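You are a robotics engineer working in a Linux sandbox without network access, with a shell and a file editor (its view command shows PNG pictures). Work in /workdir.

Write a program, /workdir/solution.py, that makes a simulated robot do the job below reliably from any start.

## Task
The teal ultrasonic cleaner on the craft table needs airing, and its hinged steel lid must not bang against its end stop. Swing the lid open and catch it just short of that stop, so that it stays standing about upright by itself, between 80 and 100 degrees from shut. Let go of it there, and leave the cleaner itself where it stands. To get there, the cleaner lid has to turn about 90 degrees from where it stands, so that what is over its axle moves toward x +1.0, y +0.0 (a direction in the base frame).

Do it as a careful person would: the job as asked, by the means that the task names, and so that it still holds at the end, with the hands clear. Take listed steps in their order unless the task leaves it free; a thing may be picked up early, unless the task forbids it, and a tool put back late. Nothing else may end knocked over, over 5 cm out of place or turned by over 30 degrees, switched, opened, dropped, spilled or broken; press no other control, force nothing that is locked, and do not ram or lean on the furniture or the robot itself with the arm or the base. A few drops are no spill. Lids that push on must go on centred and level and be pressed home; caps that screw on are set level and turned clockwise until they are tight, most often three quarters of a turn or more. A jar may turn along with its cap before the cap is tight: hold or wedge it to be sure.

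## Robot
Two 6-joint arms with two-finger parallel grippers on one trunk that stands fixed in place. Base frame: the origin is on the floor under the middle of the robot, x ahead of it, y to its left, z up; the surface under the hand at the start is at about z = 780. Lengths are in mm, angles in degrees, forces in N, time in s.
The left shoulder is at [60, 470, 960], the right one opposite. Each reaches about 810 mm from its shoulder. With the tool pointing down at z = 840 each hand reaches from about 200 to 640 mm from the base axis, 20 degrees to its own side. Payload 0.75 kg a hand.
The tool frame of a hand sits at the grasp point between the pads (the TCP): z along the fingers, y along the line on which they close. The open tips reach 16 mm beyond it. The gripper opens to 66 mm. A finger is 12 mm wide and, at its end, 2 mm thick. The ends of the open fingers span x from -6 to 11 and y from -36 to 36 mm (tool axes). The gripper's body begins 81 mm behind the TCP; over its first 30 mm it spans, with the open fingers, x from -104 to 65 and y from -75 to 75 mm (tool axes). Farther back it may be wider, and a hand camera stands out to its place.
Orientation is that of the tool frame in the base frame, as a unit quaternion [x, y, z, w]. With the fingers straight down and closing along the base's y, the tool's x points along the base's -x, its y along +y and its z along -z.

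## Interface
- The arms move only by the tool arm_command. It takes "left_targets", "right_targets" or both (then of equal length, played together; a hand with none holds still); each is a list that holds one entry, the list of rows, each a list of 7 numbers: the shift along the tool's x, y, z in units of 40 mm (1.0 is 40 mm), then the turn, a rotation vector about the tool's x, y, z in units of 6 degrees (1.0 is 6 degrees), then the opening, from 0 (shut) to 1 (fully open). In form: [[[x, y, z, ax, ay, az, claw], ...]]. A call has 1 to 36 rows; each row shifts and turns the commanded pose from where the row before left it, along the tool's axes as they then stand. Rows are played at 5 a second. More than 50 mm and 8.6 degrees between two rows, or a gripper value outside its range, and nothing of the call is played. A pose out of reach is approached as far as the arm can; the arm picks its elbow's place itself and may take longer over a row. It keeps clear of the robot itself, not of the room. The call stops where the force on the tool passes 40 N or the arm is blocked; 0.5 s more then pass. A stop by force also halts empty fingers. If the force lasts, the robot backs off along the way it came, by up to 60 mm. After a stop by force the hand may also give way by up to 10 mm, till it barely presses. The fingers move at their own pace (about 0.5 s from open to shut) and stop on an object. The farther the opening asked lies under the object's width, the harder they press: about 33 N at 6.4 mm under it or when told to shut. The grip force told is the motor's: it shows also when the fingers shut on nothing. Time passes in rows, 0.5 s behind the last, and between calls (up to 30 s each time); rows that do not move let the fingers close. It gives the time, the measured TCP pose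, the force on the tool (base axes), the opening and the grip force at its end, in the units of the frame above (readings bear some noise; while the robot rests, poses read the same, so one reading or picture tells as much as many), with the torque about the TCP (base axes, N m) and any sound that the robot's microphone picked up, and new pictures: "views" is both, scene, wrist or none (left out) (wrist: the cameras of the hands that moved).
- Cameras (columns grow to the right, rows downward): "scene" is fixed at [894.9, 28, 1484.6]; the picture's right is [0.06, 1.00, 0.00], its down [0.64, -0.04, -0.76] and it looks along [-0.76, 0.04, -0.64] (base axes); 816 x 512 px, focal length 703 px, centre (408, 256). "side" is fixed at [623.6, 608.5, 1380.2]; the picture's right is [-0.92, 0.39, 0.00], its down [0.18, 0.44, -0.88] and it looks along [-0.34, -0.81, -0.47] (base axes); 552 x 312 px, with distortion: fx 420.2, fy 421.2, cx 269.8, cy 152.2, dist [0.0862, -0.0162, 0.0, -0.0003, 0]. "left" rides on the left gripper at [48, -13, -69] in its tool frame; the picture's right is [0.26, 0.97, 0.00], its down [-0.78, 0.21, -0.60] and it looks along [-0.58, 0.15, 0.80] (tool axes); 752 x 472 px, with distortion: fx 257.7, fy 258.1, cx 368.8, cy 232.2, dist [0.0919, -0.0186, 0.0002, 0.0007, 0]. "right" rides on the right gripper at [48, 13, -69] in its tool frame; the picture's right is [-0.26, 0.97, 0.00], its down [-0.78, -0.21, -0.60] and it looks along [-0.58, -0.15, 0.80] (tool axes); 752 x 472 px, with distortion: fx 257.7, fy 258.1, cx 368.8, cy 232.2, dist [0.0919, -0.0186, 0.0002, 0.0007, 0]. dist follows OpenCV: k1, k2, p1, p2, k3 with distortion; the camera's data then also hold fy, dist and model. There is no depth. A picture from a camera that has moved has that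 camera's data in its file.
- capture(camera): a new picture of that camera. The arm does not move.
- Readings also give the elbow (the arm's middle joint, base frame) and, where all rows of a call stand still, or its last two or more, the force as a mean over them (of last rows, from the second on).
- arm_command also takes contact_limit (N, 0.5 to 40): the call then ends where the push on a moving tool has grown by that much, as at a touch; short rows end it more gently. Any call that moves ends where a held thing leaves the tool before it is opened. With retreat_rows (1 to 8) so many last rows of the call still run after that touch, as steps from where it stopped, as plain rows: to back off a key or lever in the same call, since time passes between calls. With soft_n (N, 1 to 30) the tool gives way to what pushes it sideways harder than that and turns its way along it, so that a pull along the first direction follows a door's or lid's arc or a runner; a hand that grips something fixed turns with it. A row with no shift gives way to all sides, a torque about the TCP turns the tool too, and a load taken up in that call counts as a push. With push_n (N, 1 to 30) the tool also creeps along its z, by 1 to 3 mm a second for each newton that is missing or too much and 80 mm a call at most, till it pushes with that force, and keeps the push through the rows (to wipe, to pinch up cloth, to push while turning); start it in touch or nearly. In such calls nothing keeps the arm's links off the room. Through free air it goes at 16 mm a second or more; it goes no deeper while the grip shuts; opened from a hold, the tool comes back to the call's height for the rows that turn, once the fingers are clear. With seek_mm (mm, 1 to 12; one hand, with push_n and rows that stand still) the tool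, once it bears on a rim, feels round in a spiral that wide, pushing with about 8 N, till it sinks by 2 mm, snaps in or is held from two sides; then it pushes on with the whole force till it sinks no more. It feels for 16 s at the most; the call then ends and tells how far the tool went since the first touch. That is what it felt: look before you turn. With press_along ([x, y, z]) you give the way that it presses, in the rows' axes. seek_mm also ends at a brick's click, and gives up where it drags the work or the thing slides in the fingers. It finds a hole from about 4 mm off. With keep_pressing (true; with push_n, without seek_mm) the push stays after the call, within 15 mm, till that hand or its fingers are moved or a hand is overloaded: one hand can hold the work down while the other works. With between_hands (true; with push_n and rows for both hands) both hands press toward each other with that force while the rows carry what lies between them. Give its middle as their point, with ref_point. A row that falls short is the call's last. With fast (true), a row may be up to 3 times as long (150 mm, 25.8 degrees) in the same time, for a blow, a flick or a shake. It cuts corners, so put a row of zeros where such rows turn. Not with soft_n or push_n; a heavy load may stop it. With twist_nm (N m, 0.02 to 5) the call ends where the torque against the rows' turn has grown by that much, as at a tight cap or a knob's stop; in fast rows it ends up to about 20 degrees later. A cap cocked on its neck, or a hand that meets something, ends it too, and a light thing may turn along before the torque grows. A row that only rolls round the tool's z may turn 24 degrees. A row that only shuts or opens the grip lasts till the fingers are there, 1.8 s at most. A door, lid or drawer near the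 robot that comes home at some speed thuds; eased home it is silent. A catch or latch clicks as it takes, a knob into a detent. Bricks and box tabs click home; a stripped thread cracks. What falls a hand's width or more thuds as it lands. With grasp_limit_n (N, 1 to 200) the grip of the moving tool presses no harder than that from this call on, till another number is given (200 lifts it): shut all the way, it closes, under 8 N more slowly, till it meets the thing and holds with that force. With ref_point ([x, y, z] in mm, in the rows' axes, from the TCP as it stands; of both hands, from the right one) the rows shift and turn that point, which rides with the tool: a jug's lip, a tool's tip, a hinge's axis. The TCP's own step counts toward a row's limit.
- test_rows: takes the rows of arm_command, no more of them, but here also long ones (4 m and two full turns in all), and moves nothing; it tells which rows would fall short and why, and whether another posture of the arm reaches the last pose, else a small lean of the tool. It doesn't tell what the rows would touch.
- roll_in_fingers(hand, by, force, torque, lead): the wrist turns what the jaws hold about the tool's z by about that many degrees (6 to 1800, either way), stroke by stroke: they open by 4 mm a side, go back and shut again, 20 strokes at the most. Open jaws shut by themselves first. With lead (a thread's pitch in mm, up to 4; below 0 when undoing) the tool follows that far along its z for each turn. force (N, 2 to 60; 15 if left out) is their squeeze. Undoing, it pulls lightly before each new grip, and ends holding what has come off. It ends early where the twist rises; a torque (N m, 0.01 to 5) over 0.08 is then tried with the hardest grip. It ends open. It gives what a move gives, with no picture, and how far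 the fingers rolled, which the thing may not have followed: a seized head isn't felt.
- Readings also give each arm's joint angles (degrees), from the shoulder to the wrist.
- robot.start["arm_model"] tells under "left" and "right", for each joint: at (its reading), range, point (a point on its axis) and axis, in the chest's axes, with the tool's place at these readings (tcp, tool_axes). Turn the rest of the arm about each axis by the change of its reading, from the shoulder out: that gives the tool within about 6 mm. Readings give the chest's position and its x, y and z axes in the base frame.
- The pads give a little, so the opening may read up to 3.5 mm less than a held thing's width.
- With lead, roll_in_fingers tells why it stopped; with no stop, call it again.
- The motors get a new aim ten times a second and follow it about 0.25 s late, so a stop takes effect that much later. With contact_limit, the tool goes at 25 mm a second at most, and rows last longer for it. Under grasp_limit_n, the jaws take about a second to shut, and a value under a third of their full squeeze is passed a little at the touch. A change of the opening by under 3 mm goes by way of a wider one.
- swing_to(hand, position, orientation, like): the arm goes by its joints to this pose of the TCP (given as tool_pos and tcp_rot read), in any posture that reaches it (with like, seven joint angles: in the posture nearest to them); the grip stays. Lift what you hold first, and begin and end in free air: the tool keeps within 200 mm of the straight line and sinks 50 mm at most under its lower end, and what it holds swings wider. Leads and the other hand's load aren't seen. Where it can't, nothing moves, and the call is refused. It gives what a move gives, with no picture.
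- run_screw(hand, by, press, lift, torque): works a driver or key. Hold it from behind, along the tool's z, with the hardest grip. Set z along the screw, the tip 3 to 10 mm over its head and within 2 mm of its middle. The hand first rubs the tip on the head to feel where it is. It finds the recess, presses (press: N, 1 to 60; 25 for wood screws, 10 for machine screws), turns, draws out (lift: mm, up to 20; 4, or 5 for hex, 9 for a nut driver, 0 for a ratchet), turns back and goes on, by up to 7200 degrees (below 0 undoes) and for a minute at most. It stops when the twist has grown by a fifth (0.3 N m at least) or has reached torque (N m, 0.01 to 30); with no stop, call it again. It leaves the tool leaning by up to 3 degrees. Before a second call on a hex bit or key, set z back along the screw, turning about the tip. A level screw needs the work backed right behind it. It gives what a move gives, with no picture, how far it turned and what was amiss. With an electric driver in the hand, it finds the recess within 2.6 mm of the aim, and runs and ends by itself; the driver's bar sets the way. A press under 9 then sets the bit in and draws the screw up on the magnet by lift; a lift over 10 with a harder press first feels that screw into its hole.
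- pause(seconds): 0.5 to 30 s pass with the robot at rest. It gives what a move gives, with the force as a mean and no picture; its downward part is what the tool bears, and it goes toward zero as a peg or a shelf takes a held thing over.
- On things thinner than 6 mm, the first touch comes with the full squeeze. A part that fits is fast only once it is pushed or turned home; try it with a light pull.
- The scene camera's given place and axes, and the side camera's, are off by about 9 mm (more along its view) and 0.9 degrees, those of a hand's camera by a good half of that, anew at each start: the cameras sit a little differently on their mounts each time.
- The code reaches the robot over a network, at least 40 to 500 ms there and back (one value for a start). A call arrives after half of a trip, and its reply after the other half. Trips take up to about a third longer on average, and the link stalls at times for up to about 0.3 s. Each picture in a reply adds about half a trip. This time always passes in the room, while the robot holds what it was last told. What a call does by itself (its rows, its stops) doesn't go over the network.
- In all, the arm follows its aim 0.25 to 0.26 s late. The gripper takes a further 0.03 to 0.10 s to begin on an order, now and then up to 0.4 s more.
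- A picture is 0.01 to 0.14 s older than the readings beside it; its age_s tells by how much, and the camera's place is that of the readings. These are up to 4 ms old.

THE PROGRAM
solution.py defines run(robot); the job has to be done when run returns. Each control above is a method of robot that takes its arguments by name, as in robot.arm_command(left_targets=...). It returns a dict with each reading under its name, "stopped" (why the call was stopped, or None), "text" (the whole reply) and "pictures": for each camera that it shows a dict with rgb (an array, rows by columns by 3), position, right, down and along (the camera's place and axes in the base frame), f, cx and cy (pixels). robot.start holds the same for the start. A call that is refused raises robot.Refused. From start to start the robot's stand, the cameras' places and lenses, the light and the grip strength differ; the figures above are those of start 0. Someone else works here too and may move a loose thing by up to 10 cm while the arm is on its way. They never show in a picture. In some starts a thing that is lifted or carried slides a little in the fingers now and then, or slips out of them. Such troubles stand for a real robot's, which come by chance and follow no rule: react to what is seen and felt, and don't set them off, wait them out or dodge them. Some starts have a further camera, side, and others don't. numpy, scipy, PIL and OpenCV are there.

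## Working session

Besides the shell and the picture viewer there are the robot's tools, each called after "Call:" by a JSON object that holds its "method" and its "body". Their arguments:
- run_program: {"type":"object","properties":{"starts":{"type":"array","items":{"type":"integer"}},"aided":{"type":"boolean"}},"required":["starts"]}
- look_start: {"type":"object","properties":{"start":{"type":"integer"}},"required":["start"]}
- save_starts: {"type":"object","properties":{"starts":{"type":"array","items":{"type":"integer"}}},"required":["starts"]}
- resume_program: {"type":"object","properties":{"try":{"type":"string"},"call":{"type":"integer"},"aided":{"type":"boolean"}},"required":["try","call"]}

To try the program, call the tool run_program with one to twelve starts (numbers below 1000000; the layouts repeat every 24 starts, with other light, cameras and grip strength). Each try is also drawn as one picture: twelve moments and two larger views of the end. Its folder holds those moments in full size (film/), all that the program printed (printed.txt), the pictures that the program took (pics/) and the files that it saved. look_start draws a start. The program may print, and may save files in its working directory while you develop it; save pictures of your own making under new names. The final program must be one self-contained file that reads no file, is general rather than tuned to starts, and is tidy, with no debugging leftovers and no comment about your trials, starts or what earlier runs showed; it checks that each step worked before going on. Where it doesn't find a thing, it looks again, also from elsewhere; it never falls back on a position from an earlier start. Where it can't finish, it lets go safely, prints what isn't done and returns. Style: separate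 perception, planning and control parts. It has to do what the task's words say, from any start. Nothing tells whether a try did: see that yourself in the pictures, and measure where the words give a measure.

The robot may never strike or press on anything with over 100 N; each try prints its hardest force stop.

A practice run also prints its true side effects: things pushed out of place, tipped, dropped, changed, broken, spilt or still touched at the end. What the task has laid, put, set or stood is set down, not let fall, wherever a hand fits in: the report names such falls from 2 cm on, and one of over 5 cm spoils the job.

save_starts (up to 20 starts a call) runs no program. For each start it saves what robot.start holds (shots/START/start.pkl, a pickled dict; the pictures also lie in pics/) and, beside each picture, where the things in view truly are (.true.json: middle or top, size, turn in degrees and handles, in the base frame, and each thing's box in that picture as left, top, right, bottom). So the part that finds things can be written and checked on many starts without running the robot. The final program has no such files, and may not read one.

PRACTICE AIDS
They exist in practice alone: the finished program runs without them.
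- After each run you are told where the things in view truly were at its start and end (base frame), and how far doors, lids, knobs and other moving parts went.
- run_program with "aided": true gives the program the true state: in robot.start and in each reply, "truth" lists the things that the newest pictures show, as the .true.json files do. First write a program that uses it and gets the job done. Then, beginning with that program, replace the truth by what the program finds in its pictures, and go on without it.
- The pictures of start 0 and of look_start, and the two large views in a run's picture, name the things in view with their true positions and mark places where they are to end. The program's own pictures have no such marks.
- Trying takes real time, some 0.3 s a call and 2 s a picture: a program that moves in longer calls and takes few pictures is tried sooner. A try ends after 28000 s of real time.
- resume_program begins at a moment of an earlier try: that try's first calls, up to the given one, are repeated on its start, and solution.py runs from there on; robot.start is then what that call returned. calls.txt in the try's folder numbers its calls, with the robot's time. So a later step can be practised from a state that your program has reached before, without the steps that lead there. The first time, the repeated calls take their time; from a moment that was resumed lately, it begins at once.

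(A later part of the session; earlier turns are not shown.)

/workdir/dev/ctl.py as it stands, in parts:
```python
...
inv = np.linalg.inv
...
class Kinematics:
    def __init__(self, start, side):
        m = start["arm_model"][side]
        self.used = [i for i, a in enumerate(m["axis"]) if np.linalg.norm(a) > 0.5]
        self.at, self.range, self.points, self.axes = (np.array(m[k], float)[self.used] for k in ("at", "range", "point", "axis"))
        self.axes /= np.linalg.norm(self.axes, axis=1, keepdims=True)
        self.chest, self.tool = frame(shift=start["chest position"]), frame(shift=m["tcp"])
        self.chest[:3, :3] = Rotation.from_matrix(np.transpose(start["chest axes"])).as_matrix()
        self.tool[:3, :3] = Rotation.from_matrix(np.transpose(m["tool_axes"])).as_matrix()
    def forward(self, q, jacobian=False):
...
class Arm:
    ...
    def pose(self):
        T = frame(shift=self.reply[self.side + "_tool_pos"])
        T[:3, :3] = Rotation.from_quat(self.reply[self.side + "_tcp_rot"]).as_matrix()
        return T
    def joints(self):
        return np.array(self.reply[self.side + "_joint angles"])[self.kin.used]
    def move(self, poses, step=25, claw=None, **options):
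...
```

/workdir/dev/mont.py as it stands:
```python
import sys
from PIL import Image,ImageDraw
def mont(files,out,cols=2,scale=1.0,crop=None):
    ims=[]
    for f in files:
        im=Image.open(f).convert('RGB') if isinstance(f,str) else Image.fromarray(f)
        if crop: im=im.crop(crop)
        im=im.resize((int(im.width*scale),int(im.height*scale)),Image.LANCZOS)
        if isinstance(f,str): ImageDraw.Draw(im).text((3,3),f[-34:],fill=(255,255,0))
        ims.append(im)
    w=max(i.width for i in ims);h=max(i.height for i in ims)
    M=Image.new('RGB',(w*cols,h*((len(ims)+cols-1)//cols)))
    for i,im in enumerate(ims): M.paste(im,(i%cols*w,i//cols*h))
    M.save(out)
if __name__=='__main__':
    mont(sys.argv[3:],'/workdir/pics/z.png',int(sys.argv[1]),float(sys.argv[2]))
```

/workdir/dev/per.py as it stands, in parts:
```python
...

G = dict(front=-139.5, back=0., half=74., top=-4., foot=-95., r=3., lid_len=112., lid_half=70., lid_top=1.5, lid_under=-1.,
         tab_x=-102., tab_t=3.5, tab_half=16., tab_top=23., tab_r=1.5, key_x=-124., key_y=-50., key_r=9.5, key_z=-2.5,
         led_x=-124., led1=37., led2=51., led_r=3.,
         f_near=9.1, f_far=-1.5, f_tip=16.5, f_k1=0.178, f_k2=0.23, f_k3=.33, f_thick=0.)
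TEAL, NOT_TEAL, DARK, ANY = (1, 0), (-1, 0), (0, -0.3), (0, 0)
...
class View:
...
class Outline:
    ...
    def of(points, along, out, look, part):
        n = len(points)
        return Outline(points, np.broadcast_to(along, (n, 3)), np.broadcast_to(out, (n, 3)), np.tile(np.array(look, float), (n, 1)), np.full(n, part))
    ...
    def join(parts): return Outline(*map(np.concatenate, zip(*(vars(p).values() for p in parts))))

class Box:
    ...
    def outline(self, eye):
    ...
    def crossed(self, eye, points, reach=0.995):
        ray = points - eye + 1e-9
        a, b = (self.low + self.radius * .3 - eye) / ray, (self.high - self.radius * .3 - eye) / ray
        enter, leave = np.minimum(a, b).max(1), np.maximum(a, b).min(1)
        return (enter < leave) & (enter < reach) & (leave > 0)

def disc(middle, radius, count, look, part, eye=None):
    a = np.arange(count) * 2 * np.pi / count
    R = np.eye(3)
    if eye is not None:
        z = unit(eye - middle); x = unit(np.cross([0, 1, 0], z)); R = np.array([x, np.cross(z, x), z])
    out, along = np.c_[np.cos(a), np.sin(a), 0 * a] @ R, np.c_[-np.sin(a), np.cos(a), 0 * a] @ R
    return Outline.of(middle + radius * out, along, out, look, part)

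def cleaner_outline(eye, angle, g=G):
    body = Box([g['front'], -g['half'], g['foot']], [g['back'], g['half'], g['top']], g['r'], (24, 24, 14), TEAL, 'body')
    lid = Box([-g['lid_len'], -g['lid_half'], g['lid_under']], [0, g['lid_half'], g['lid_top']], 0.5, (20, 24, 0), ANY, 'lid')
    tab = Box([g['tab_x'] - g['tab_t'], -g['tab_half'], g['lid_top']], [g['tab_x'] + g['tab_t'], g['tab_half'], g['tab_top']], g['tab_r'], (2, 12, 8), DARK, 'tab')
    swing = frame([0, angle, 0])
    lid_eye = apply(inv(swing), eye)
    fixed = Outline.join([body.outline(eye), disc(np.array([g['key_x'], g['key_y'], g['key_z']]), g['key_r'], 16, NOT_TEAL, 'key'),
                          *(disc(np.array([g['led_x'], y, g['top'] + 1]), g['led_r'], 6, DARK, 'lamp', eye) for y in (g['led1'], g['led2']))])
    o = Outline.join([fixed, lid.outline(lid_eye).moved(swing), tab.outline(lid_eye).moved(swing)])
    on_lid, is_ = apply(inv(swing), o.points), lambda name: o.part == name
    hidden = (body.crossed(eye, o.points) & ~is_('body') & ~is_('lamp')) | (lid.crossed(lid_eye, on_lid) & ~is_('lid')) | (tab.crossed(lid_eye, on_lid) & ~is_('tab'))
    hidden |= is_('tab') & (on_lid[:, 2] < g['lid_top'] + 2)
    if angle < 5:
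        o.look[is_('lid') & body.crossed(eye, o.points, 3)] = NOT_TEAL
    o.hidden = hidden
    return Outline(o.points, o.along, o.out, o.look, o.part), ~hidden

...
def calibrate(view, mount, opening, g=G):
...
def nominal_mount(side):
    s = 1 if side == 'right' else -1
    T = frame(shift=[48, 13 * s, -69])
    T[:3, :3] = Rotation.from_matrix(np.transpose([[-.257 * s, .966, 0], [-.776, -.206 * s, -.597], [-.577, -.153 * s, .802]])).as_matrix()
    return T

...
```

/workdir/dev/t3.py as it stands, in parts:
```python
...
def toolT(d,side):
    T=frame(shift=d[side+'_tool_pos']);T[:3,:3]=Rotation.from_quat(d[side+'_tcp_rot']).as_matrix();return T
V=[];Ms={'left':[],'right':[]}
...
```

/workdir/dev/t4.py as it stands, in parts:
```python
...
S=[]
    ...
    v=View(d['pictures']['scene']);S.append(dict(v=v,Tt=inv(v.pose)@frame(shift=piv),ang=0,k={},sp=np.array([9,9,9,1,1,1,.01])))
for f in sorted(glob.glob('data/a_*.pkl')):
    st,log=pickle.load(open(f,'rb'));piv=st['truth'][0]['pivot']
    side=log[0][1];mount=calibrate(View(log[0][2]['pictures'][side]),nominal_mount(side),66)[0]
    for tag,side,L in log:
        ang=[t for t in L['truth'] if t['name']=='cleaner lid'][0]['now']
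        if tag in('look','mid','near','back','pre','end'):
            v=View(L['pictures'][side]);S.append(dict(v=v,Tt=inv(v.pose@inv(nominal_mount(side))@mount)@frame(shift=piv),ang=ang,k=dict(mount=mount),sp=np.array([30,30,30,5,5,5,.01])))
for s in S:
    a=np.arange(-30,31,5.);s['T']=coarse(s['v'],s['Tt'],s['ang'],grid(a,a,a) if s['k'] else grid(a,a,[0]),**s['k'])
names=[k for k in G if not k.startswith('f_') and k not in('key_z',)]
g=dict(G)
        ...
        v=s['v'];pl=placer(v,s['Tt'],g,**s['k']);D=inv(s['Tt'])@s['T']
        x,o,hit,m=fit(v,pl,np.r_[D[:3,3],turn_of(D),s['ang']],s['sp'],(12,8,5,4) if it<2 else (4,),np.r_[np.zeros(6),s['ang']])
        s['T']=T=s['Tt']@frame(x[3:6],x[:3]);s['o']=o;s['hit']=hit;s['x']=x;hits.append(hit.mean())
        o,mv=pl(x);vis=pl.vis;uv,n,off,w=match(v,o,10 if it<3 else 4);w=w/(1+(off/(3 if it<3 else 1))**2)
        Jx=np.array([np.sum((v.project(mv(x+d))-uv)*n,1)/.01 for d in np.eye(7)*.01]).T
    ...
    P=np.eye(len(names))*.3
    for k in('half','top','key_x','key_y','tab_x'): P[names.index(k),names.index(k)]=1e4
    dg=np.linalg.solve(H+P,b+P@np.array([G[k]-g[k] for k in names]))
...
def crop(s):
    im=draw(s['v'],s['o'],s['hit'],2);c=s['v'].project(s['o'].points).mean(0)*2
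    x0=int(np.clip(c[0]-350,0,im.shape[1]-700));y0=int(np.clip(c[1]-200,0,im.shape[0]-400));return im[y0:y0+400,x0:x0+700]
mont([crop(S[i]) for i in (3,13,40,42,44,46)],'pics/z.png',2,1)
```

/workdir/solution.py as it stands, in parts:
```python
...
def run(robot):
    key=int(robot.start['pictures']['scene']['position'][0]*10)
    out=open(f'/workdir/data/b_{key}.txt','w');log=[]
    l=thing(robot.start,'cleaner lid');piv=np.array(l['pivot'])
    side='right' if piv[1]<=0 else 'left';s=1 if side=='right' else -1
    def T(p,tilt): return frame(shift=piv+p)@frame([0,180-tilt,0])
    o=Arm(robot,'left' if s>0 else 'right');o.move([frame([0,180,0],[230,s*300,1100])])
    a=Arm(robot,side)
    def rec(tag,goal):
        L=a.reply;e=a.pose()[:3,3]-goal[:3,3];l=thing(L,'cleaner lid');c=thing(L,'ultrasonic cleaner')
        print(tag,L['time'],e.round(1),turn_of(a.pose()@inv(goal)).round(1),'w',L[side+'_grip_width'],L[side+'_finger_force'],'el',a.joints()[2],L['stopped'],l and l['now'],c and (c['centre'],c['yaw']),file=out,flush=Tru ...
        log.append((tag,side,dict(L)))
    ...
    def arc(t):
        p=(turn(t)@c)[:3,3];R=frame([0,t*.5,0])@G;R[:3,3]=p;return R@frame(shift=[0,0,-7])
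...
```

View /workdir/pics/z.png

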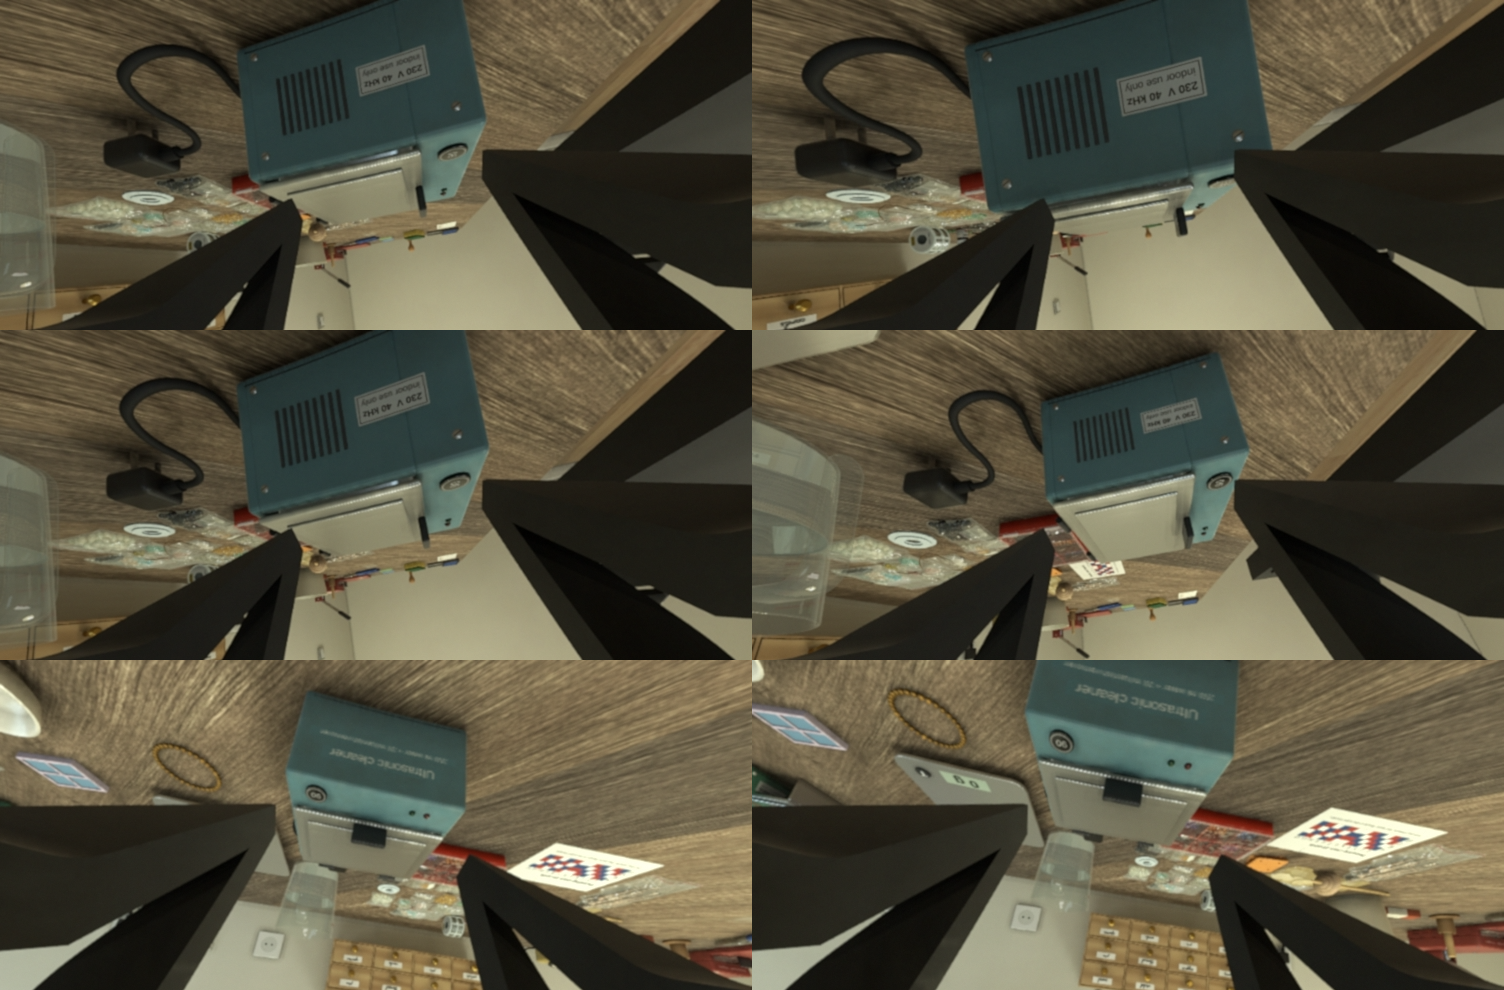

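```bash
cd /workdir; python3 - <<'E'
s=open('dev/per.py').read()
s=s.replace("""G = dict(front=-139.5, back=0., half=74., top=-4., foot=-95., r=3., lid_len=112., lid_half=70., lid_top=1.5, lid_under=-1.,
         tab_x=-102., tab_t=3.5, tab_half=16., tab_top=23., tab_r=1.5, key_x=-124., key_y=-50., key_r=9.5, key_z=-2.5,
         led_x=-124., led1=37., led2=51., led_r=3.,""","""G = dict(front=-139., back=1., half=74., top=-5.5, foot=-95., r=2., lid_len=108., lid_back=-4., lid_half=70., lid_top=1., lid_under=-1.,
         tab_x=-102., tab_t=3., tab_half=16., tab_top=24., tab_r=1.5, key_x=-124., key_y=-50., key_r=9., key_z=-2.,
         led_x=-124., led1=33., led2=46., led_r=2.6, led_z=-4.5, tank_front=-107., tank_back=-6., tank_half=68.,""")
s=s.replace("[0, g['lid_half'], g['lid_top']]","[g['lid_back'], g['lid_half'], g['lid_top']]")
s=s.replace("""    fixed = Outline.join([body.outline(eye), disc(np.array([g['key_x'], g['key_y'], g['key_z']]), g['key_r'], 16, NOT_TEAL, 'key'),
                          *(disc(np.array([g['led_x'], y, g['top'] + 1])""","""    key = disc(np.array([g['key_x'], g['key_y'], g['key_z']]), g['key_r'], 16, NOT_TEAL, 'key')
    key.points[np.sum(key.out * (eye - key.points), 1) > 0, 2] = g['top']
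    rim = Outline.of(np.linspace([g['tank_front'], -52, g['top']], [g['tank_front'], 52, g['top']], 20), [0, 1, 0], [-1, 0, 0], NOT_TEAL, 'rim')
    fixed = Outline.join([body.outline(eye), key, rim,
                          *(disc(np.array([g['led_x'], y, g['led_z']])""")
s=s.replace("& ~is_('body') & ~is_('lamp'))","& ~is_('body') & ~is_('lamp') & ~is_('rim') & ~is_('key'))")
s=s.replace("        o.look[is_('lid') & body.crossed(eye, o.points, 3)] = NOT_TEAL\n","        hidden |= is_('lid') & (o.points[:, 2] < 0) & body.crossed(eye, o.points, 3)\n        o.look[is_('lid') & body.crossed(eye, o.points, 3)] = NOT_TEAL\n    hidden |= is_('rim') & (eye[0] > g['tank_front'])\n    hidden |= is_('lid') & (on_lid[:, 0] > -12) & (angle > 5)\n")
open('dev/per.py','w').write(s)
s=open('dev/t4.py').read()
s=s.replace("glob.glob('data/a_*.pkl')","glob.glob('data/[ab]_*.pkl')")
s=s.replace("side=log[0][1];mount=calibrate(View(log[0][2]['pictures'][side]),nominal_mount(side),66)[0]","mounts={sd:calibrate(View(st['pictures'][sd]),nominal_mount(sd),66)[0] for sd in('left','right')}")
s=s.replace("if tag in('look','mid','near','back','pre','end'):","mount=mounts[side]\n        if tag in('look','mid','near','back','pre','end','end2','look0','look1','look2') or 'side' in tag:")
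s=s.replace("S.append(dict(v=v,Tt=inv(v.pose@","S.append(dict(tag=f[5]+tag,v=v,Tt=inv(v.pose@")
s=s.replace("('half','top','key_x','key_y','tab_x')","('half','key_x','key_y','tab_x')").replace("('key_z',)","('key_z','tank_back','tank_half')")
s=s.replace("s['hit']=hit","s['hit']=hit").replace("(12,8,5,4) if it<2","(20,12,8,5,4) if it<2").replace("10 if it<3 else 4","5 if it<3 else 3")
s=s.replace("mont([crop(S[i]) for i in (3,13,40,42,44,46)]","for s in S[40:]: print(s['tag'],round(s['hit'].mean(),2),s['x'][:6].round(0),end='; ')\nT={s['tag']:s for s in S[40:]}\nmont([crop(T[i]) for i in ('bsideshut1','bsideshut2','bnear','anear','apre','blook2')]")
open('dev/t4.py','w').write(s)
E
python3 dev/t4.py | tail -4
```

```text
[0.23 0.55 0.82] {'front': -140.2, 'back': 0.0, 'half': 74.0, 'top': -4.1, 'foot': -95.4, 'r': 4.2, 'lid_len': 105.0, 'lid_back': -4.6, 'lid_half': 68.6, 'lid_top': 1.3, 'lid_under': -2.7, 'tab_x': -102.0, 'tab_t': 2.4, 'tab_half': 15.6, 'tab_top': 20.9, 'tab_r': 2.1, 'key_x': -124.0, 'key_y': -50.0, 'key_r': 8.1, 'led_x': -125.0, 'led1': 32.2, 'led2': 45.1, 'led_r': 2.3, 'led_z': -4.3, 'tank_front': -104.7}
[0.22 0.56 0.83] {'front': -140.2, 'back': 0.0, 'half': 74.0, 'top': -4.0, 'foot': -95.4, 'r': 4.2, 'lid_len': 105.0, 'lid_back': -4.6, 'lid_half': 68.6, 'lid_top': 1.3, 'lid_under': -2.6, 'tab_x': -102.0, 'tab_t': 2.4, 'tab_half': 15.6, 'tab_top': 20.9, 'tab_r': 2.1, 'key_x': -124.0, 'key_y': -50.0, 'key_r': 8.1, 'led_x': -125.0, 'led1': 32.2, 'led2': 45.1, 'led_r': 2.3, 'led_z': -4.3, 'tank_front': -104.7}
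[-0.88  0.61  3.31 -0.08 -0.08 -0.05 -0.  ] [10.82  8.62  9.12  0.44  0.41  0.44  0.  ]
alook 0.79 [ -3.  13. -13.  -2.   3.   3.]; amid 0.79 [  1.  17. -12.  -2.   2.   3.]; anear 0.82 [  2.  18. -11.  -2.   2.   4.]; aback 0.8 [ -1.  16. -16.  -2.   4.   3.]; apre 0.86 [  5.  21. -10.  -2.   2.   4.]; alook 0.73 [ -5.  14. -13.  -2.   3.   3.]; aend 0.81 [ -4.  15. -14.  -2.   4.   4.]; alook 0.86 [ -5. -16. -18.   1.   4.  -2.]; amid 0.73 [  1. -21. -17.   1.   3.  -3.]; anear 0.83 [  3. -20. -15.   1.   3.  -3.]; aback 0.78 [ -3. -19. -18.   1.   3.  -3.]; apre 0.74 [  9. -27. -13.   1.   2.  -3.]; alook 0.22 [ 22. -32.   8.   2.   6.  -3.]; aend 0.83 [ -4. -19. -20.   1.   4.  -3.]; bsideshut0 0.97 [ 9. -5.  0.  1.  2. -4.]; bsideshut1 0.87 [ 7. -3. -2.  0.  2. -3.]; bsideshut2 0.81 [ 6. -2. -3. -0.  2. -3.]; bsideshut3 0.91 [10. -4. -1. -0.  2. -4.]; bsideshut4 0.98 [10. -5.  4.  2.  1. -4.]; blook0 0.79 [ -4.  19. -16.  -1.   3.   3.]; blook1 0.83 [ -4.  16. -13.  -1.   3.   3.]; blook2 0.92 [ -2.  14. -11.  -1.   3.   3.]; blook 0.78 [ -4.  14. -13.  -2.   3.   3.]; bmid 0.79 [  0.  17. -12.  -2.   2.   3.]; bnear 0.81 [  2.  18. -11.  -2.   2.   4.]; bback 0.54 [ -2.  13. -11.   0.  -0.   3.]; bpre 0.56 [  3.  11. -26.  -3.  10.   0.]; blook 0.28 [ 14. -17.  37.   1.  -0.   2.]; bend 0.65 [ -7.  14. -12.  -2.   1.   5.]; bend2 0.77 [ -4.  17. -15.  -2.   3.   5.]; bsideopen0 0.97 [10. -6.  0.  1.  2. -2.]; bsideopen1 0.86 [ 7. -4. -2.  0.  2. -2.]; bsideopen2 0.85 [ 7. -3. -3.  0.  2. -2.]; bsideopen3 0.98 [ 9. -5. -0.  0.  1. -2.]; bsideopen4 0.97 [10. -6.  3.  2.  1. -2.]; 
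```

View /workdir/pics/z.png

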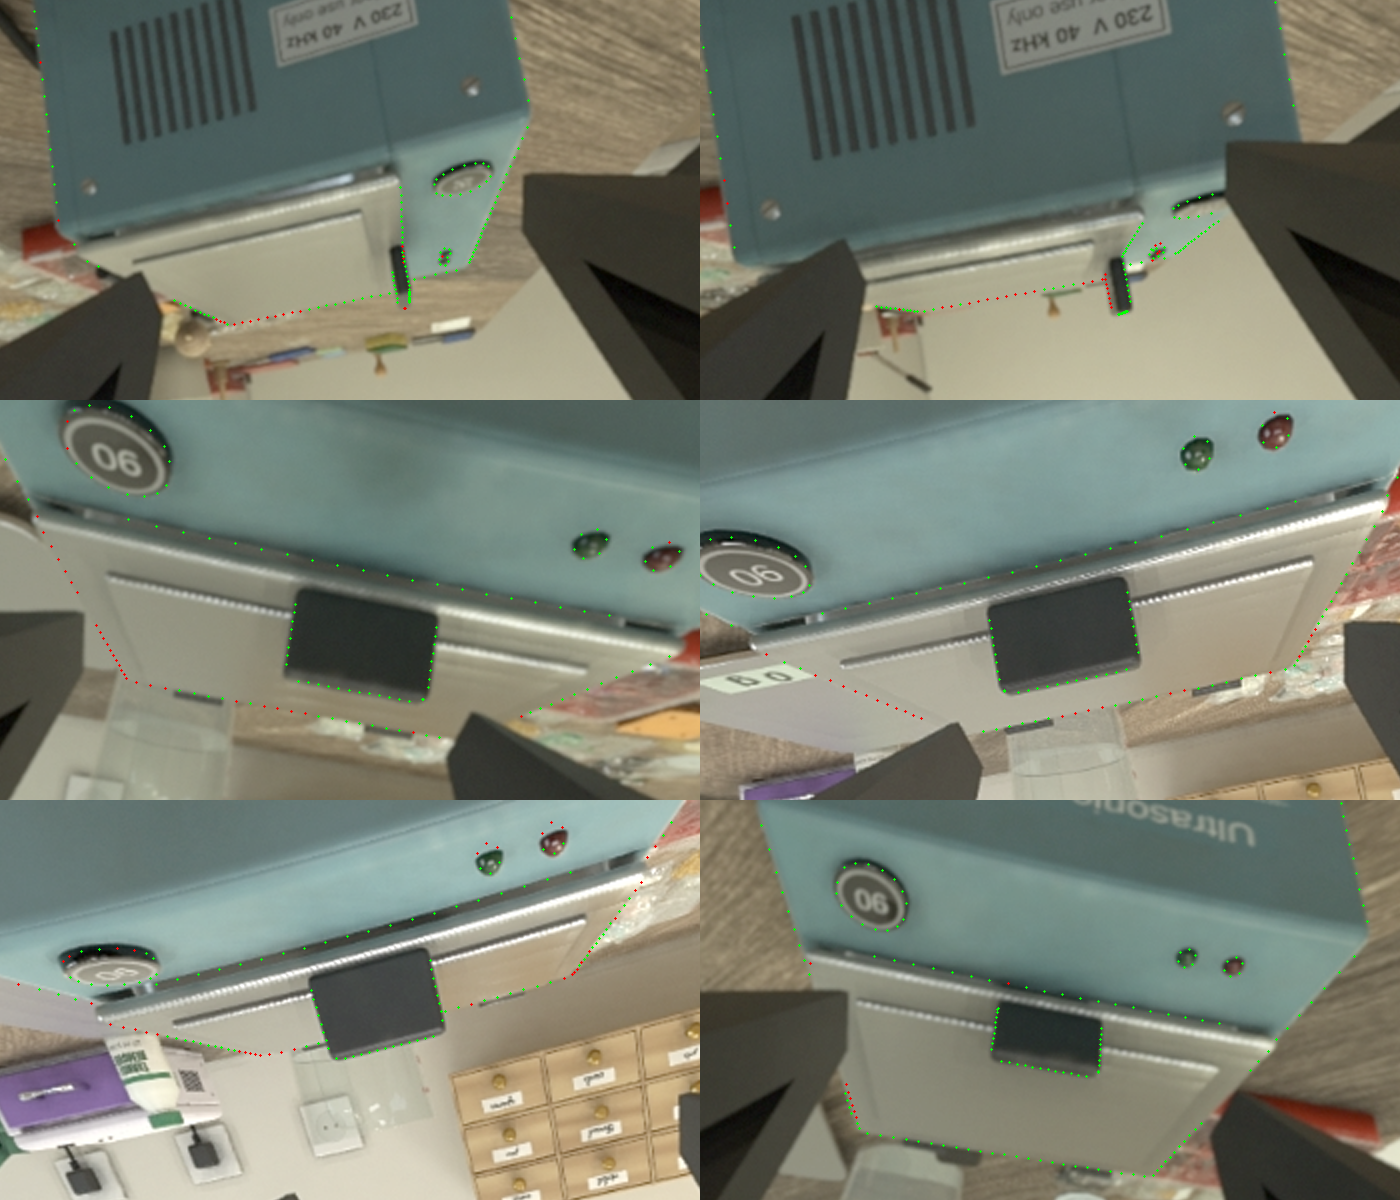

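```bash
cd /workdir; cat > dev/main.py <<'E'
"""Open the lid of the teal ultrasonic cleaner and leave it standing upright.

The hinge holds the lid by friction, and the arm cannot follow the tab round its whole arc.
So one hand lifts the lid part of the way by its tab, then carries it on from below with
its fingertips, slowing down and measuring before it comes upright.

Lengths are in mm, angles in degrees, poses are 4 x 4 matrices. The cleaner's frame has its
origin in the middle of the hinge, x from the tab toward the hinge, y along it and z up.
"""
from dataclasses import dataclass

import cv2
import numpy as np
from numpy.linalg import inv, norm
from scipy.spatial.transform import Rotation


class Setback(Exception):
    """A step did not work out; the job may be taken up again after a fresh look."""


# ======================================================================================
# Geometry
# ======================================================================================

def frame(turn=(0, 0, 0), shift=(0, 0, 0)):
    """The pose with this rotation vector and this origin."""
    pose = np.eye(4)
    pose[:3, :3] = Rotation.from_rotvec(np.array(turn, float), degrees=True).as_matrix()
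    pose[:3, 3] = shift
    return pose


def frame_of_axes(axes, origin):
    return frame(Rotation.from_matrix(np.transpose(axes)).as_rotvec(degrees=True), origin)


def turn_of(pose):
    return Rotation.from_matrix(pose[:3, :3]).as_rotvec(degrees=True)


def heading(pose):
    return np.degrees(np.arctan2(pose[1, 0], pose[0, 0]))


def swing(angle):
    """The lid's frame in the cleaner's."""
    return frame((0, angle, 0))


def apply(pose, points):
    return np.asarray(points, float) @ pose[:3, :3].T + pose[:3, 3]


def unit(vectors):
    return vectors / norm(vectors, axis=-1, keepdims=True)


def grid(*axes):
    return np.stack(np.meshgrid(*axes), -1).reshape(-1, len(axes))


def between(start, end, step, turn_step):
    """Evenly spaced poses after start, up to and including end."""
    turn, shift = turn_of(inv(start) @ end), end[:3, 3] - start[:3, 3]
    count = int(np.ceil(max(1, norm(shift) / step, norm(turn) / turn_step)))
    shares = np.arange(1, count + 1) / count
    return [frame(shift=shift * share) @ start @ frame(turn * share) for share in shares]


# ======================================================================================
# Perception: outlines of the cleaner and of the fingers, fitted to the pictures
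# ======================================================================================

# How the inside of an outline differs from its outside, as weights on (teal, brightness).
TEAL, NOT_TEAL, DARK, ANY = (1, 0), (-1, 0), (0, -0.3), (0, 0)


@dataclass
class Outline:
    """Points on edges, each with the edge's direction, the way out, its look and its part."""
    points: np.ndarray
    along: np.ndarray
    out: np.ndarray
    look: np.ndarray
    part: np.ndarray

    @staticmethod
    def edge(points, along, out, look, part):
        ones = np.ones((len(points), 1))
        return Outline(points, ones * along, ones * out, ones * look, np.full(len(points), part))

    @staticmethod
    def join(outlines):
        return Outline(*map(np.concatenate, zip(*(vars(o).values() for o in outlines))))

    def __getitem__(self, keep):
        return Outline(*(field[keep] for field in vars(self).values()))

    def moved(self, pose):
        turn = pose[:3, :3].T
        return Outline(apply(pose, self.points), self.along @ turn, self.out @ turn,
                       self.look, self.part)

    def on_lid(self):
        return np.isin(self.part, ("lid", "tab"))


class Box:
    """A box with rounded edges; counts gives the points on an edge along x, y and z."""

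    def __init__(self, part, low, high, radius, counts, look):
        self.middle, self.half = np.add(high, low) / 2, np.subtract(high, low) / 2
        self.part, self.radius, self.counts, self.look = part, radius, counts, look

    def outline(self, eye):
        core, edges = self.half - self.radius, []
        for axis, along in enumerate(np.eye(3)):
            steps = np.linspace(-1, 1, 2 * self.counts[axis] + 1)[1::2] * core[axis]
            for corner in np.roll(grid([0], [-1, 1], [-1, 1]), axis, 1):
                middle = self.middle + corner * core
                out = unit(np.cross(along, middle - eye))
                out *= np.sign(out @ corner)
                if np.all(out * corner >= 0):
                    points = middle + self.radius * out + np.outer(steps, along)
                    edges.append(Outline.edge(points, along, out, self.look, self.part))
        return Outline.join(edges)

    def in_line(self, eye, points, within=0.995):
        """Which lines of sight meet the box within this share of the way to their point."""
        core, rays = self.half - 0.3 * self.radius, points - eye + 1e-9
        a, b = (self.middle - core - eye) / rays, (self.middle + core - eye) / rays
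        enter, leave = np.minimum(a, b).max(1), np.maximum(a, b).min(1)
        return (enter < leave) & (enter < within) & (leave > 0)


TABLE_Z, HINGE_HEIGHT, DECK_Z, END_STOP = 780, 99, -4, 105
BODY = Box("body", (-140.2, -74, -95.4), (0, 74, DECK_Z), 4.2, (24, 24, 14), TEAL)
LID = Box("lid", (-105, -68.6, -2.6), (-4.6, 68.6, 1.3), 0.5, (20, 24, 0), ANY)
TAB = Box("tab", (-104.4, -15.6, 1.3), (-99.6, 15.6, 20.9), 2.1, (2, 12, 8), DARK)
KEY_TOP, KEY_RADIUS = (-124, -50, -2), 8.1
LAMPS, LAMP_RADIUS = ((-125, 32.2, -4.3), (-125, 45.1, -4.3)), 2.3
TANK_RIM = np.linspace((-104.7, -52, DECK_Z), (-104.7, 52, DECK_Z), 20)

# The corners of a fingertip in the tool's frame, and the edges that lead back from them.
TIP_NEAR, NEAR_EDGE = np.array([9.1, 0, 16.5]), np.array([0.23, 0.33, -1])
TIP_FAR, FAR_EDGE = np.array([-1.5, 0, 16.5]), np.array([-0.18, 0, -1])
FULL_OPENING = 66


def ring(part, middle, radius, normal, count, look):
    first = unit(np.cross((0, 1, 0), normal))
    angles = np.arange(count)[:, None] * 2 * np.pi / count
    out = np.cos(angles) * first + np.sin(angles) * np.cross(normal, first)
    return Outline.edge(middle + radius * out, np.cross(normal, out), out, look, part)


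def cleaner_outline(eye, angle):
    """The cleaner's edges that can be seen from eye, with the lid at this angle."""
    key = ring("deck", KEY_TOP, KEY_RADIUS, (0, 0, 1), 16, NOT_TEAL)
    key.points[np.sum(key.out * (eye - key.points), 1) > 0, 2] = DECK_Z
    fixed = [BODY.outline(eye), key]
    fixed += [ring("deck", lamp, LAMP_RADIUS, unit(eye - lamp), 6, DARK) for lamp in LAMPS]
    if eye[0] < TANK_RIM[0, 0]:
        fixed.append(Outline.edge(TANK_RIM, (0, 1, 0), (-1, 0, 0), NOT_TEAL, "deck"))

    lid_eye = apply(swing(-angle), eye)
    lid, tab = LID.outline(lid_eye), TAB.outline(lid_eye)
    if angle < 5:
        over_body = BODY.in_line(eye, lid.points, np.inf)
        lid.look[over_body] = NOT_TEAL
        lid = lid[~over_body | (lid.points[:, 2] > 0)]
    else:
        lid = lid[lid.points[:, 0] < -12]
    moving = Outline.join([lid, tab[tab.points[:, 2] > 3.3]]).moved(swing(angle))

    outline = Outline.join(fixed + [moving[~BODY.in_line(eye, moving.points)]])
    for box in (LID, TAB):
        hidden = box.in_line(lid_eye, apply(swing(-angle), outline.points))
        outline = outline[~hidden | (outline.part == box.part)]
    return outline


def finger_outline(side, lengths):
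    """The edges of the open finger on the tool's +y or -y side, this far back from its tip."""
    mirror, offset = np.array([1, side, 1]), np.array([0, side * FULL_OPENING / 2, 0])
    near, far = TIP_NEAR + offset, TIP_FAR + offset
    edges = ((np.linspace(near, far, 14)[2:-2], (1, 0, 0), (0, -1, 1)),
             (near + np.outer(lengths, NEAR_EDGE * mirror), NEAR_EDGE, (1, 1, 0)),
             (far + np.outer(lengths, FAR_EDGE), FAR_EDGE, (-1, -1, 0)))
    return Outline.join(Outline.edge(points, mirror * along, mirror * out, DARK, "finger")
                        for points, along, out in edges)


class View:
    """A picture with its camera; mount is a hand camera's pose in the tool's frame."""

    def __init__(self, picture, mount=None):
        self.pose = frame_of_axes([picture[key] for key in ("right", "down", "along")],
                                  picture["position"])
        self.focal = np.array([picture["f"], picture.get("fy", picture["f"])])
        self.centre = np.array([picture["cx"], picture["cy"]])
        self.dist = picture.get("dist", np.zeros(5))
        smooth = cv2.GaussianBlur(picture["rgb"].astype(np.float32), (0, 0), 0.8)
        red, green, blue = np.log(smooth + 12).transpose(2, 0, 1)
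        self.maps = np.dstack([(green + blue) / 2 - red, (red + green + blue) / 3])
        self.usable = np.zeros(red.shape, np.uint8)
        self.usable[4:-4, 4:-4] = 1
        if mount is not None:
            for side in (1, -1):
                finger = finger_outline(side, np.linspace(0, 60, 5)).moved(inv(mount))
                hull = cv2.convexHull(self.project(finger.points).astype(np.int32))
                cv2.fillConvexPoly(self.usable, hull, 0)
                cv2.polylines(self.usable, [hull], True, 0, 11)

    def project(self, points):
        """Pixels of points that are given in the camera's frame."""
        x, y = np.moveaxis(points[..., :2] / np.maximum(points[..., 2:], 1), -1, 0)
        k1, k2, p1, p2, k3 = self.dist
        r2 = np.minimum(x * x + y * y, 3)
        gain = 1 + r2 * (k1 + r2 * (k2 + r2 * k3))
        bent = [x * gain + 2 * p1 * x * y + p2 * (r2 + 2 * x * x),
                y * gain + 2 * p2 * x * y + p1 * (r2 + 2 * y * y)]
        return self.centre + self.focal * np.stack(bent, -1)

    def ray(self, pixel):
        """The rough direction of a pixel in the base frame."""
        return self.pose[:3, :3] @ np.append((pixel - self.centre) / self.focal, 1)

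    def shows(self, pixels):
        limit = np.array(self.usable.shape[::-1]) - 1
        column, row = np.moveaxis(np.clip(pixels, 0, limit).astype(int), -1, 0)
        return self.usable[row, column] > 0

    def sample(self, pixels):
        return cv2.remap(self.maps, pixels.astype(np.float32), None, cv2.INTER_LINEAR,
                         borderMode=cv2.BORDER_REPLICATE)

    def trace(self, outline):
        """An outline's pixels and their outward normals."""
        pixels = self.project(outline.points)
        normals = unit(self.project(outline.points + 0.1 * outline.along) - pixels + 1e-9)
        normals = normals[:, ::-1] * (1, -1)
        outward = self.project(outline.points + 0.1 * outline.out) - pixels
        return pixels, normals * np.sign(np.sum(normals * outward, 1, keepdims=True))


def contrast(steps, look):
    """How well steps in (teal, brightness) across an edge agree with its look."""
    any_step = 0.7 * np.hypot(steps[..., 0], 0.3 * steps[..., 1])
    return np.where(look.any(-1), np.sum(steps * look, -1), any_step)


def match_edges(view, outline, reach):
    """For each point, the pixels outward to the best edge within reach, and its weight."""
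    pixels, normals = view.trace(outline)
    offsets = np.arange(-reach - 3, reach + 4)
    probes = pixels[:, None] + offsets[:, None] * normals[:, None]
    values = view.sample(probes)
    steps = (values[:, :-4] + values[:, 1:-3] - values[:, 3:-1] - values[:, 4:]) / 2
    strength = contrast(steps, outline.look[:, None]) * view.shows(probes[:, 2:-2])
    before, here, after = strength[:, :-2], strength[:, 1:-1], strength[:, 2:]
    peaks, offsets = here * (here >= before) * (here > after), offsets[3:-3]
    best = np.arange(len(pixels)), np.argmax(peaks * np.exp(-(offsets / reach) ** 2), 1)
    fine = (before - after) / np.minimum(2 * (before - 2 * here + after), -1e-6)
    return offsets[best[1]] + np.clip(fine[best], -0.5, 0.5), np.clip(peaks[best] / 0.08, 0, 1)


def edges_found(view, outline):
    """For each point of an outline, from 0 to 1, whether the picture has its edge there."""
    offsets, weights = match_edges(view, outline, 3)
    return weights * (np.abs(offsets) < 1.6)


def best_move(view, outline, moves, gap):
    """The move (in the camera's frame) that lays the outline best on the picture."""
    normals = view.trace(outline)[1]
    pixels = view.project(outline.points @ moves[:, :3, :3].transpose(0, 2, 1)
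                          + moves[:, None, :3, 3])
    steps = view.sample(pixels - gap * normals) - view.sample(pixels + gap * normals)
    scores = np.clip(contrast(steps, outline.look), -0.05, 0.2) * view.shows(pixels)
    return moves[np.argmax(scores.sum(1))]


def fit_outline(view, outline_at, place, state, spread, reaches):
    """Robust least squares for the state; spread is its likely distance from zero.

    outline_at(state) picks the edges, place(outline, state) puts them in the camera's frame.
    """
    prior = np.diag(np.array(spread, float) ** -2)
    for reach in reaches:
        outline = outline_at(state)
        if len(outline.points) < 10:
            break
        placed = place(outline, state)
        pixels, normals = view.trace(placed)
        offsets, weights = match_edges(view, placed, reach)
        nudged = np.array([view.project(place(outline, state + nudge).points)
                           for nudge in 0.01 * np.eye(len(state))])
        slopes = np.sum((nudged - pixels) * normals, -1) / 0.01
        change = np.zeros(len(state))
        for scale in np.geomspace(reach, max(1, reach / 6), 5):
            misfit = (offsets - change @ slopes) / scale
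            weighted = slopes * weights / ((1 + misfit ** 2) * max(2, scale)) ** 2
            change = np.linalg.solve(weighted @ slopes.T + prior,
                                     weighted @ offsets - prior @ state)
        state = state + change
    return state


def calibrate_mount(view, mount):
    """A hand camera's true pose in the tool's frame, from where it sees the open fingers."""
    fingers = Outline.join(finger_outline(side, np.linspace(2, 24, 16)) for side in (1, -1))
    fingers = fingers.moved(inv(mount))
    across = np.arange(-10, 11)
    shifts = grid(across, across, np.arange(-24, 25, 2))
    moves = np.tile(np.eye(4), (len(shifts), 1, 1))
    moves[:, :3, 3] = shifts

    def place(outline, state):
        return outline.moved(frame(state[3:], state[:3]))

    state = np.append(best_move(view, fingers, moves, 3)[:3, 3], np.zeros(3))
    state = fit_outline(view, lambda _: fingers, place, state, (3, 3, 7, 0.3, 0.3, 0.3),
                        (6, 4, 3, 3))
    if edges_found(view, place(fingers, state)).mean() < 0.7:
        return None
    return mount @ inv(frame(state[3:], state[:3]))


@dataclass
class Sighting:
    """The cleaner's pose in a camera's frame, the lid's angle, and the share of edges found."""
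    pose: np.ndarray
    angle: float
    body_support: float
    lid_support: float


@dataclass
class Doubt:
    """How far a guess of the cleaner's pose may be off."""
    shift: tuple
    yaw: float
    tilt: float


def visible_outline(view, pose, angle):
    outline = cleaner_outline(inv(pose)[:3, 3], angle)
    return outline[view.shows(view.project(apply(pose, outline.points)))]


def search_pose(view, guess, angle, doubt):
    """The best pose on a coarse grid round the guess."""
    outline = cleaner_outline(inv(guess)[:3, 3], angle)
    outline = outline[~outline.on_lid()].moved(guess)
    step = max(doubt.shift) / 9
    shifts = grid(*(np.arange(-(far // step), far // step + 1) * step for far in doubt.shift))
    yaws = np.arange(-(doubt.yaw // 8), doubt.yaw // 8 + 1) * 8
    turns = [frame((0, 0, yaw), BODY.middle) @ frame(shift=-BODY.middle) for yaw in yaws]
    moves = np.repeat(turns, len(shifts), 0)
    moves[:, :3, 3] += np.tile(shifts, (len(yaws), 1))
    return best_move(view, outline, guess @ moves @ inv(guess), 4) @ guess


def scan_lid(view, pose, angles):
    """The angle at which most of the lid's and the tab's edges are found."""
    def score(angle):
        outline = visible_outline(view, pose, angle)
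        outline = outline[outline.on_lid()].moved(pose)
        return edges_found(view, outline).sum() if len(outline.points) else 0

    return max(angles, key=score)


def refine(view, guess, angle, doubt, reaches, with_lid):
    """The pose and the lid's angle that fit the picture best, close to these."""
    def pose_at(state):
        return guess @ frame(state[3:6], state[:3])

    def outline_at(state):
        outline = visible_outline(view, pose_at(state), angle + state[6])
        lid = outline[outline.on_lid() & with_lid].moved(swing(-angle - state[6]))
        return Outline.join([outline[~outline.on_lid()], lid])

    def place(outline, state):
        lid = outline[outline.on_lid()].moved(swing(angle + state[6]))
        return Outline.join([outline[~outline.on_lid()], lid]).moved(pose_at(state))

    spread = (15, 15, 15, doubt.tilt, doubt.tilt, 4, 2)
    state = fit_outline(view, outline_at, place, np.zeros(7), spread, reaches)
    return pose_at(state), angle + state[6]


def sight_cleaner(view, guess, angle, doubt, angle_doubt=END_STOP):
    """Measure the cleaner and its lid near a guess; None if the body is not there."""
    pose = search_pose(view, guess, angle, doubt)
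    pose = refine(view, pose, angle, doubt, (14, 10, 6, 4), False)[0]
    angles = np.arange(max(0, angle - angle_doubt), min(END_STOP, angle + angle_doubt) + 0.1)
    pose, angle = refine(view, pose, scan_lid(view, pose, angles), doubt, (6, 4, 3), True)
    outline = visible_outline(view, pose, angle).moved(pose)
    on_lid = outline.on_lid()
    if np.sum(~on_lid) < 25:
        return None
    found = edges_found(view, outline)
    sighting = Sighting(pose, float(np.clip(angle, 0, END_STOP)), found[~on_lid].mean(),
                        found[on_lid].sum() / max(20, on_lid.sum()))
    return sighting if sighting.body_support > 0.55 else None


def find_cleaner(view, angle, tilt_doubt):
    """Look for the cleaner at the most teal places of a picture; None if it is not there."""
    teal = view.maps[..., 0]
    heat = cv2.GaussianBlur(np.maximum(teal - np.median(teal) - 0.2, 0) * view.usable, (0, 0), 20)
    hinge_z, sightings = TABLE_Z + HINGE_HEIGHT, []
    for _ in range(4):
        pixel = cv2.minMaxLoc(heat)[3]
        cv2.circle(heat, pixel, 60, 0, -1)
        eye, ray = view.pose[:3, 3], view.ray(pixel)
        if ray[2] < -0.1:
            x, y, _ = eye + ray * (hinge_z - 20 - eye[2]) / ray[2]
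            guess = inv(view.pose) @ frame(shift=(x - BODY.middle[0], y, hinge_z))
            guess = search_pose(view, guess, angle, Doubt((90, 90, 0), 48, tilt_doubt))
            sightings.append(sight_cleaner(view, guess, angle, Doubt((27, 27, 9), 8, tilt_doubt)))
    return max(filter(None, sightings), key=lambda seen: seen.body_support, default=None)


# ======================================================================================
# Planning: the arm's reach, and the hand's poses in the cleaner's frame
# ======================================================================================

UPRIGHT, UPRIGHT_RANGE = 90, (84, 97)
LIFTED, ROOM_BELOW = 36, 25          # the lid's angle after the lift; the least for fingers to fit
PINCH_POINT = np.array([3, 0, 10.5])  # between the pads, in the tool's frame
TAB_POINT = np.array([-101.5, 0, 15])  # where it holds the tab, in the lid's frame
PUSH_POINT = np.array([-80, 0, -2.3])  # where the fingertips bear on the lid from below
PUSH_TILT = 62


class Kinematics:
    """One arm's joint angles and tool poses, as the robot reads them."""
    ELBOW, ELBOW_LEAST, MARGIN = 2, 28, 4

    def __init__(self, start, side):
        model = start["arm_model"][side]
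        self.used = norm(model["axis"], axis=1) > 0.5
        self.at, self.range, self.points, axes = (
            np.array(model[key], float)[self.used] for key in ("at", "range", "point", "axis"))
        self.axes = unit(axes)
        self.chest = frame_of_axes(start["chest axes"], start["chest position"])
        self.tool = frame_of_axes(model["tool_axes"], model["tcp"])

    def forward(self, joints):
        """The tool's pose and its Jacobian."""
        pose, axes, points = self.chest, [], []
        for axis, point, angle in zip(self.axes, self.points, joints - self.at):
            axes.append(pose[:3, :3] @ axis)
            points.append(apply(pose, point))
            pose = pose @ frame(axis * angle, point) @ frame(shift=-point)
        pose = pose @ self.tool
        return pose, np.hstack([np.radians(np.cross(axes, pose[:3, 3] - points)), axes]).T

    def inverse(self, goal, joints):
        """The joint angles near these that come closest to the goal, and whether they reach it."""
        for _ in range(30):
            pose, jacobian = self.forward(joints)
            miss = np.append(goal[:3, 3] - pose[:3, 3], turn_of(goal @ inv(pose)))
            if np.abs(miss).max() < 0.01:
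                return joints, True
            step = np.linalg.solve(jacobian.T @ jacobian + 1e-4 * np.eye(6), jacobian.T @ miss)
            joints = joints + step * min(1, 15 / np.abs(step).max())
        return joints, False

    def follow(self, poses, joints):
        """The joint angles along the poses, or None if one is not well within reach."""
        least_bend = min(self.ELBOW_LEAST, joints[self.ELBOW] - 3)
        track = []
        for pose in poses:
            joints, reached = self.inverse(pose, joints)
            room = np.minimum(joints - self.range[:, 0], self.range[:, 1] - joints).min()
            if not reached or room < self.MARGIN or joints[self.ELBOW] < least_bend:
                return None
            track.append(joints)
        return track


def hand_pose(place, tilt, tool_point=(0, 0, 0)):
    """The tool with tool_point at place, its fingers tilted forward from straight down."""
    return frame((0, 180 - tilt, 0), place) @ frame(shift=np.negative(tool_point))


def overview_poses():
    """Poses from which the hand's camera sees all of the cleaner, the best first."""
    return [hand_pose((-205, 0, 110), 32), hand_pose((-230, 0, 120), 42),
            hand_pose((-260, 0, 110), 50)]


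def pinch_pose(angle, tilt, tab_point=TAB_POINT):
    """The hand on the tab; it turns half as far as the lid, the tab pivots for the rest."""
    return hand_pose(apply(swing(angle), tab_point), tilt - angle / 2, PINCH_POINT)


def approach_poses(angle, tilt):
    """The stations on the way to the tab, with the pinch as the last."""
    pinch = pinch_pose(angle, tilt)
    return [frame(shift=(0, 0, rise)) @ pinch @ frame(shift=(0, 0, -back))
            for back, rise in ((60, 12), (26, 3), (0, 0))]


def lift_poses(angle, tilt, tab_point=TAB_POINT):
    return [pinch_pose(a, tilt, tab_point) for a in np.linspace(angle, LIFTED, 16)[1:]]


def leave_tab_pose(pose):
    """Clear of the tab and above the lid's plane, with the wrist drawn toward the robot."""
    return frame(shift=(-24, 0, 32)) @ pose @ frame((0, -12, 0))


def before_gap_pose():
    """In front of the opening, where the camera sees the deck and the lid's underside."""
    return hand_pose((-165, 0, 45), PUSH_TILT, TIP_FAR)


def push_poses(start, end):
    angles = np.linspace(start, end, int(abs(end - start) / 2) + 2)[1:]
    return [hand_pose(apply(swing(angle), PUSH_POINT), PUSH_TILT, TIP_FAR) for angle in angles]


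def parking_pose(side):
    return hand_pose((230, 300 if side == "left" else -300, 1100), 0)


def search_poses(side):
    """Poses in the base frame from which a hand's camera sees its half of the table."""
    sign = 1 if side == "left" else -1
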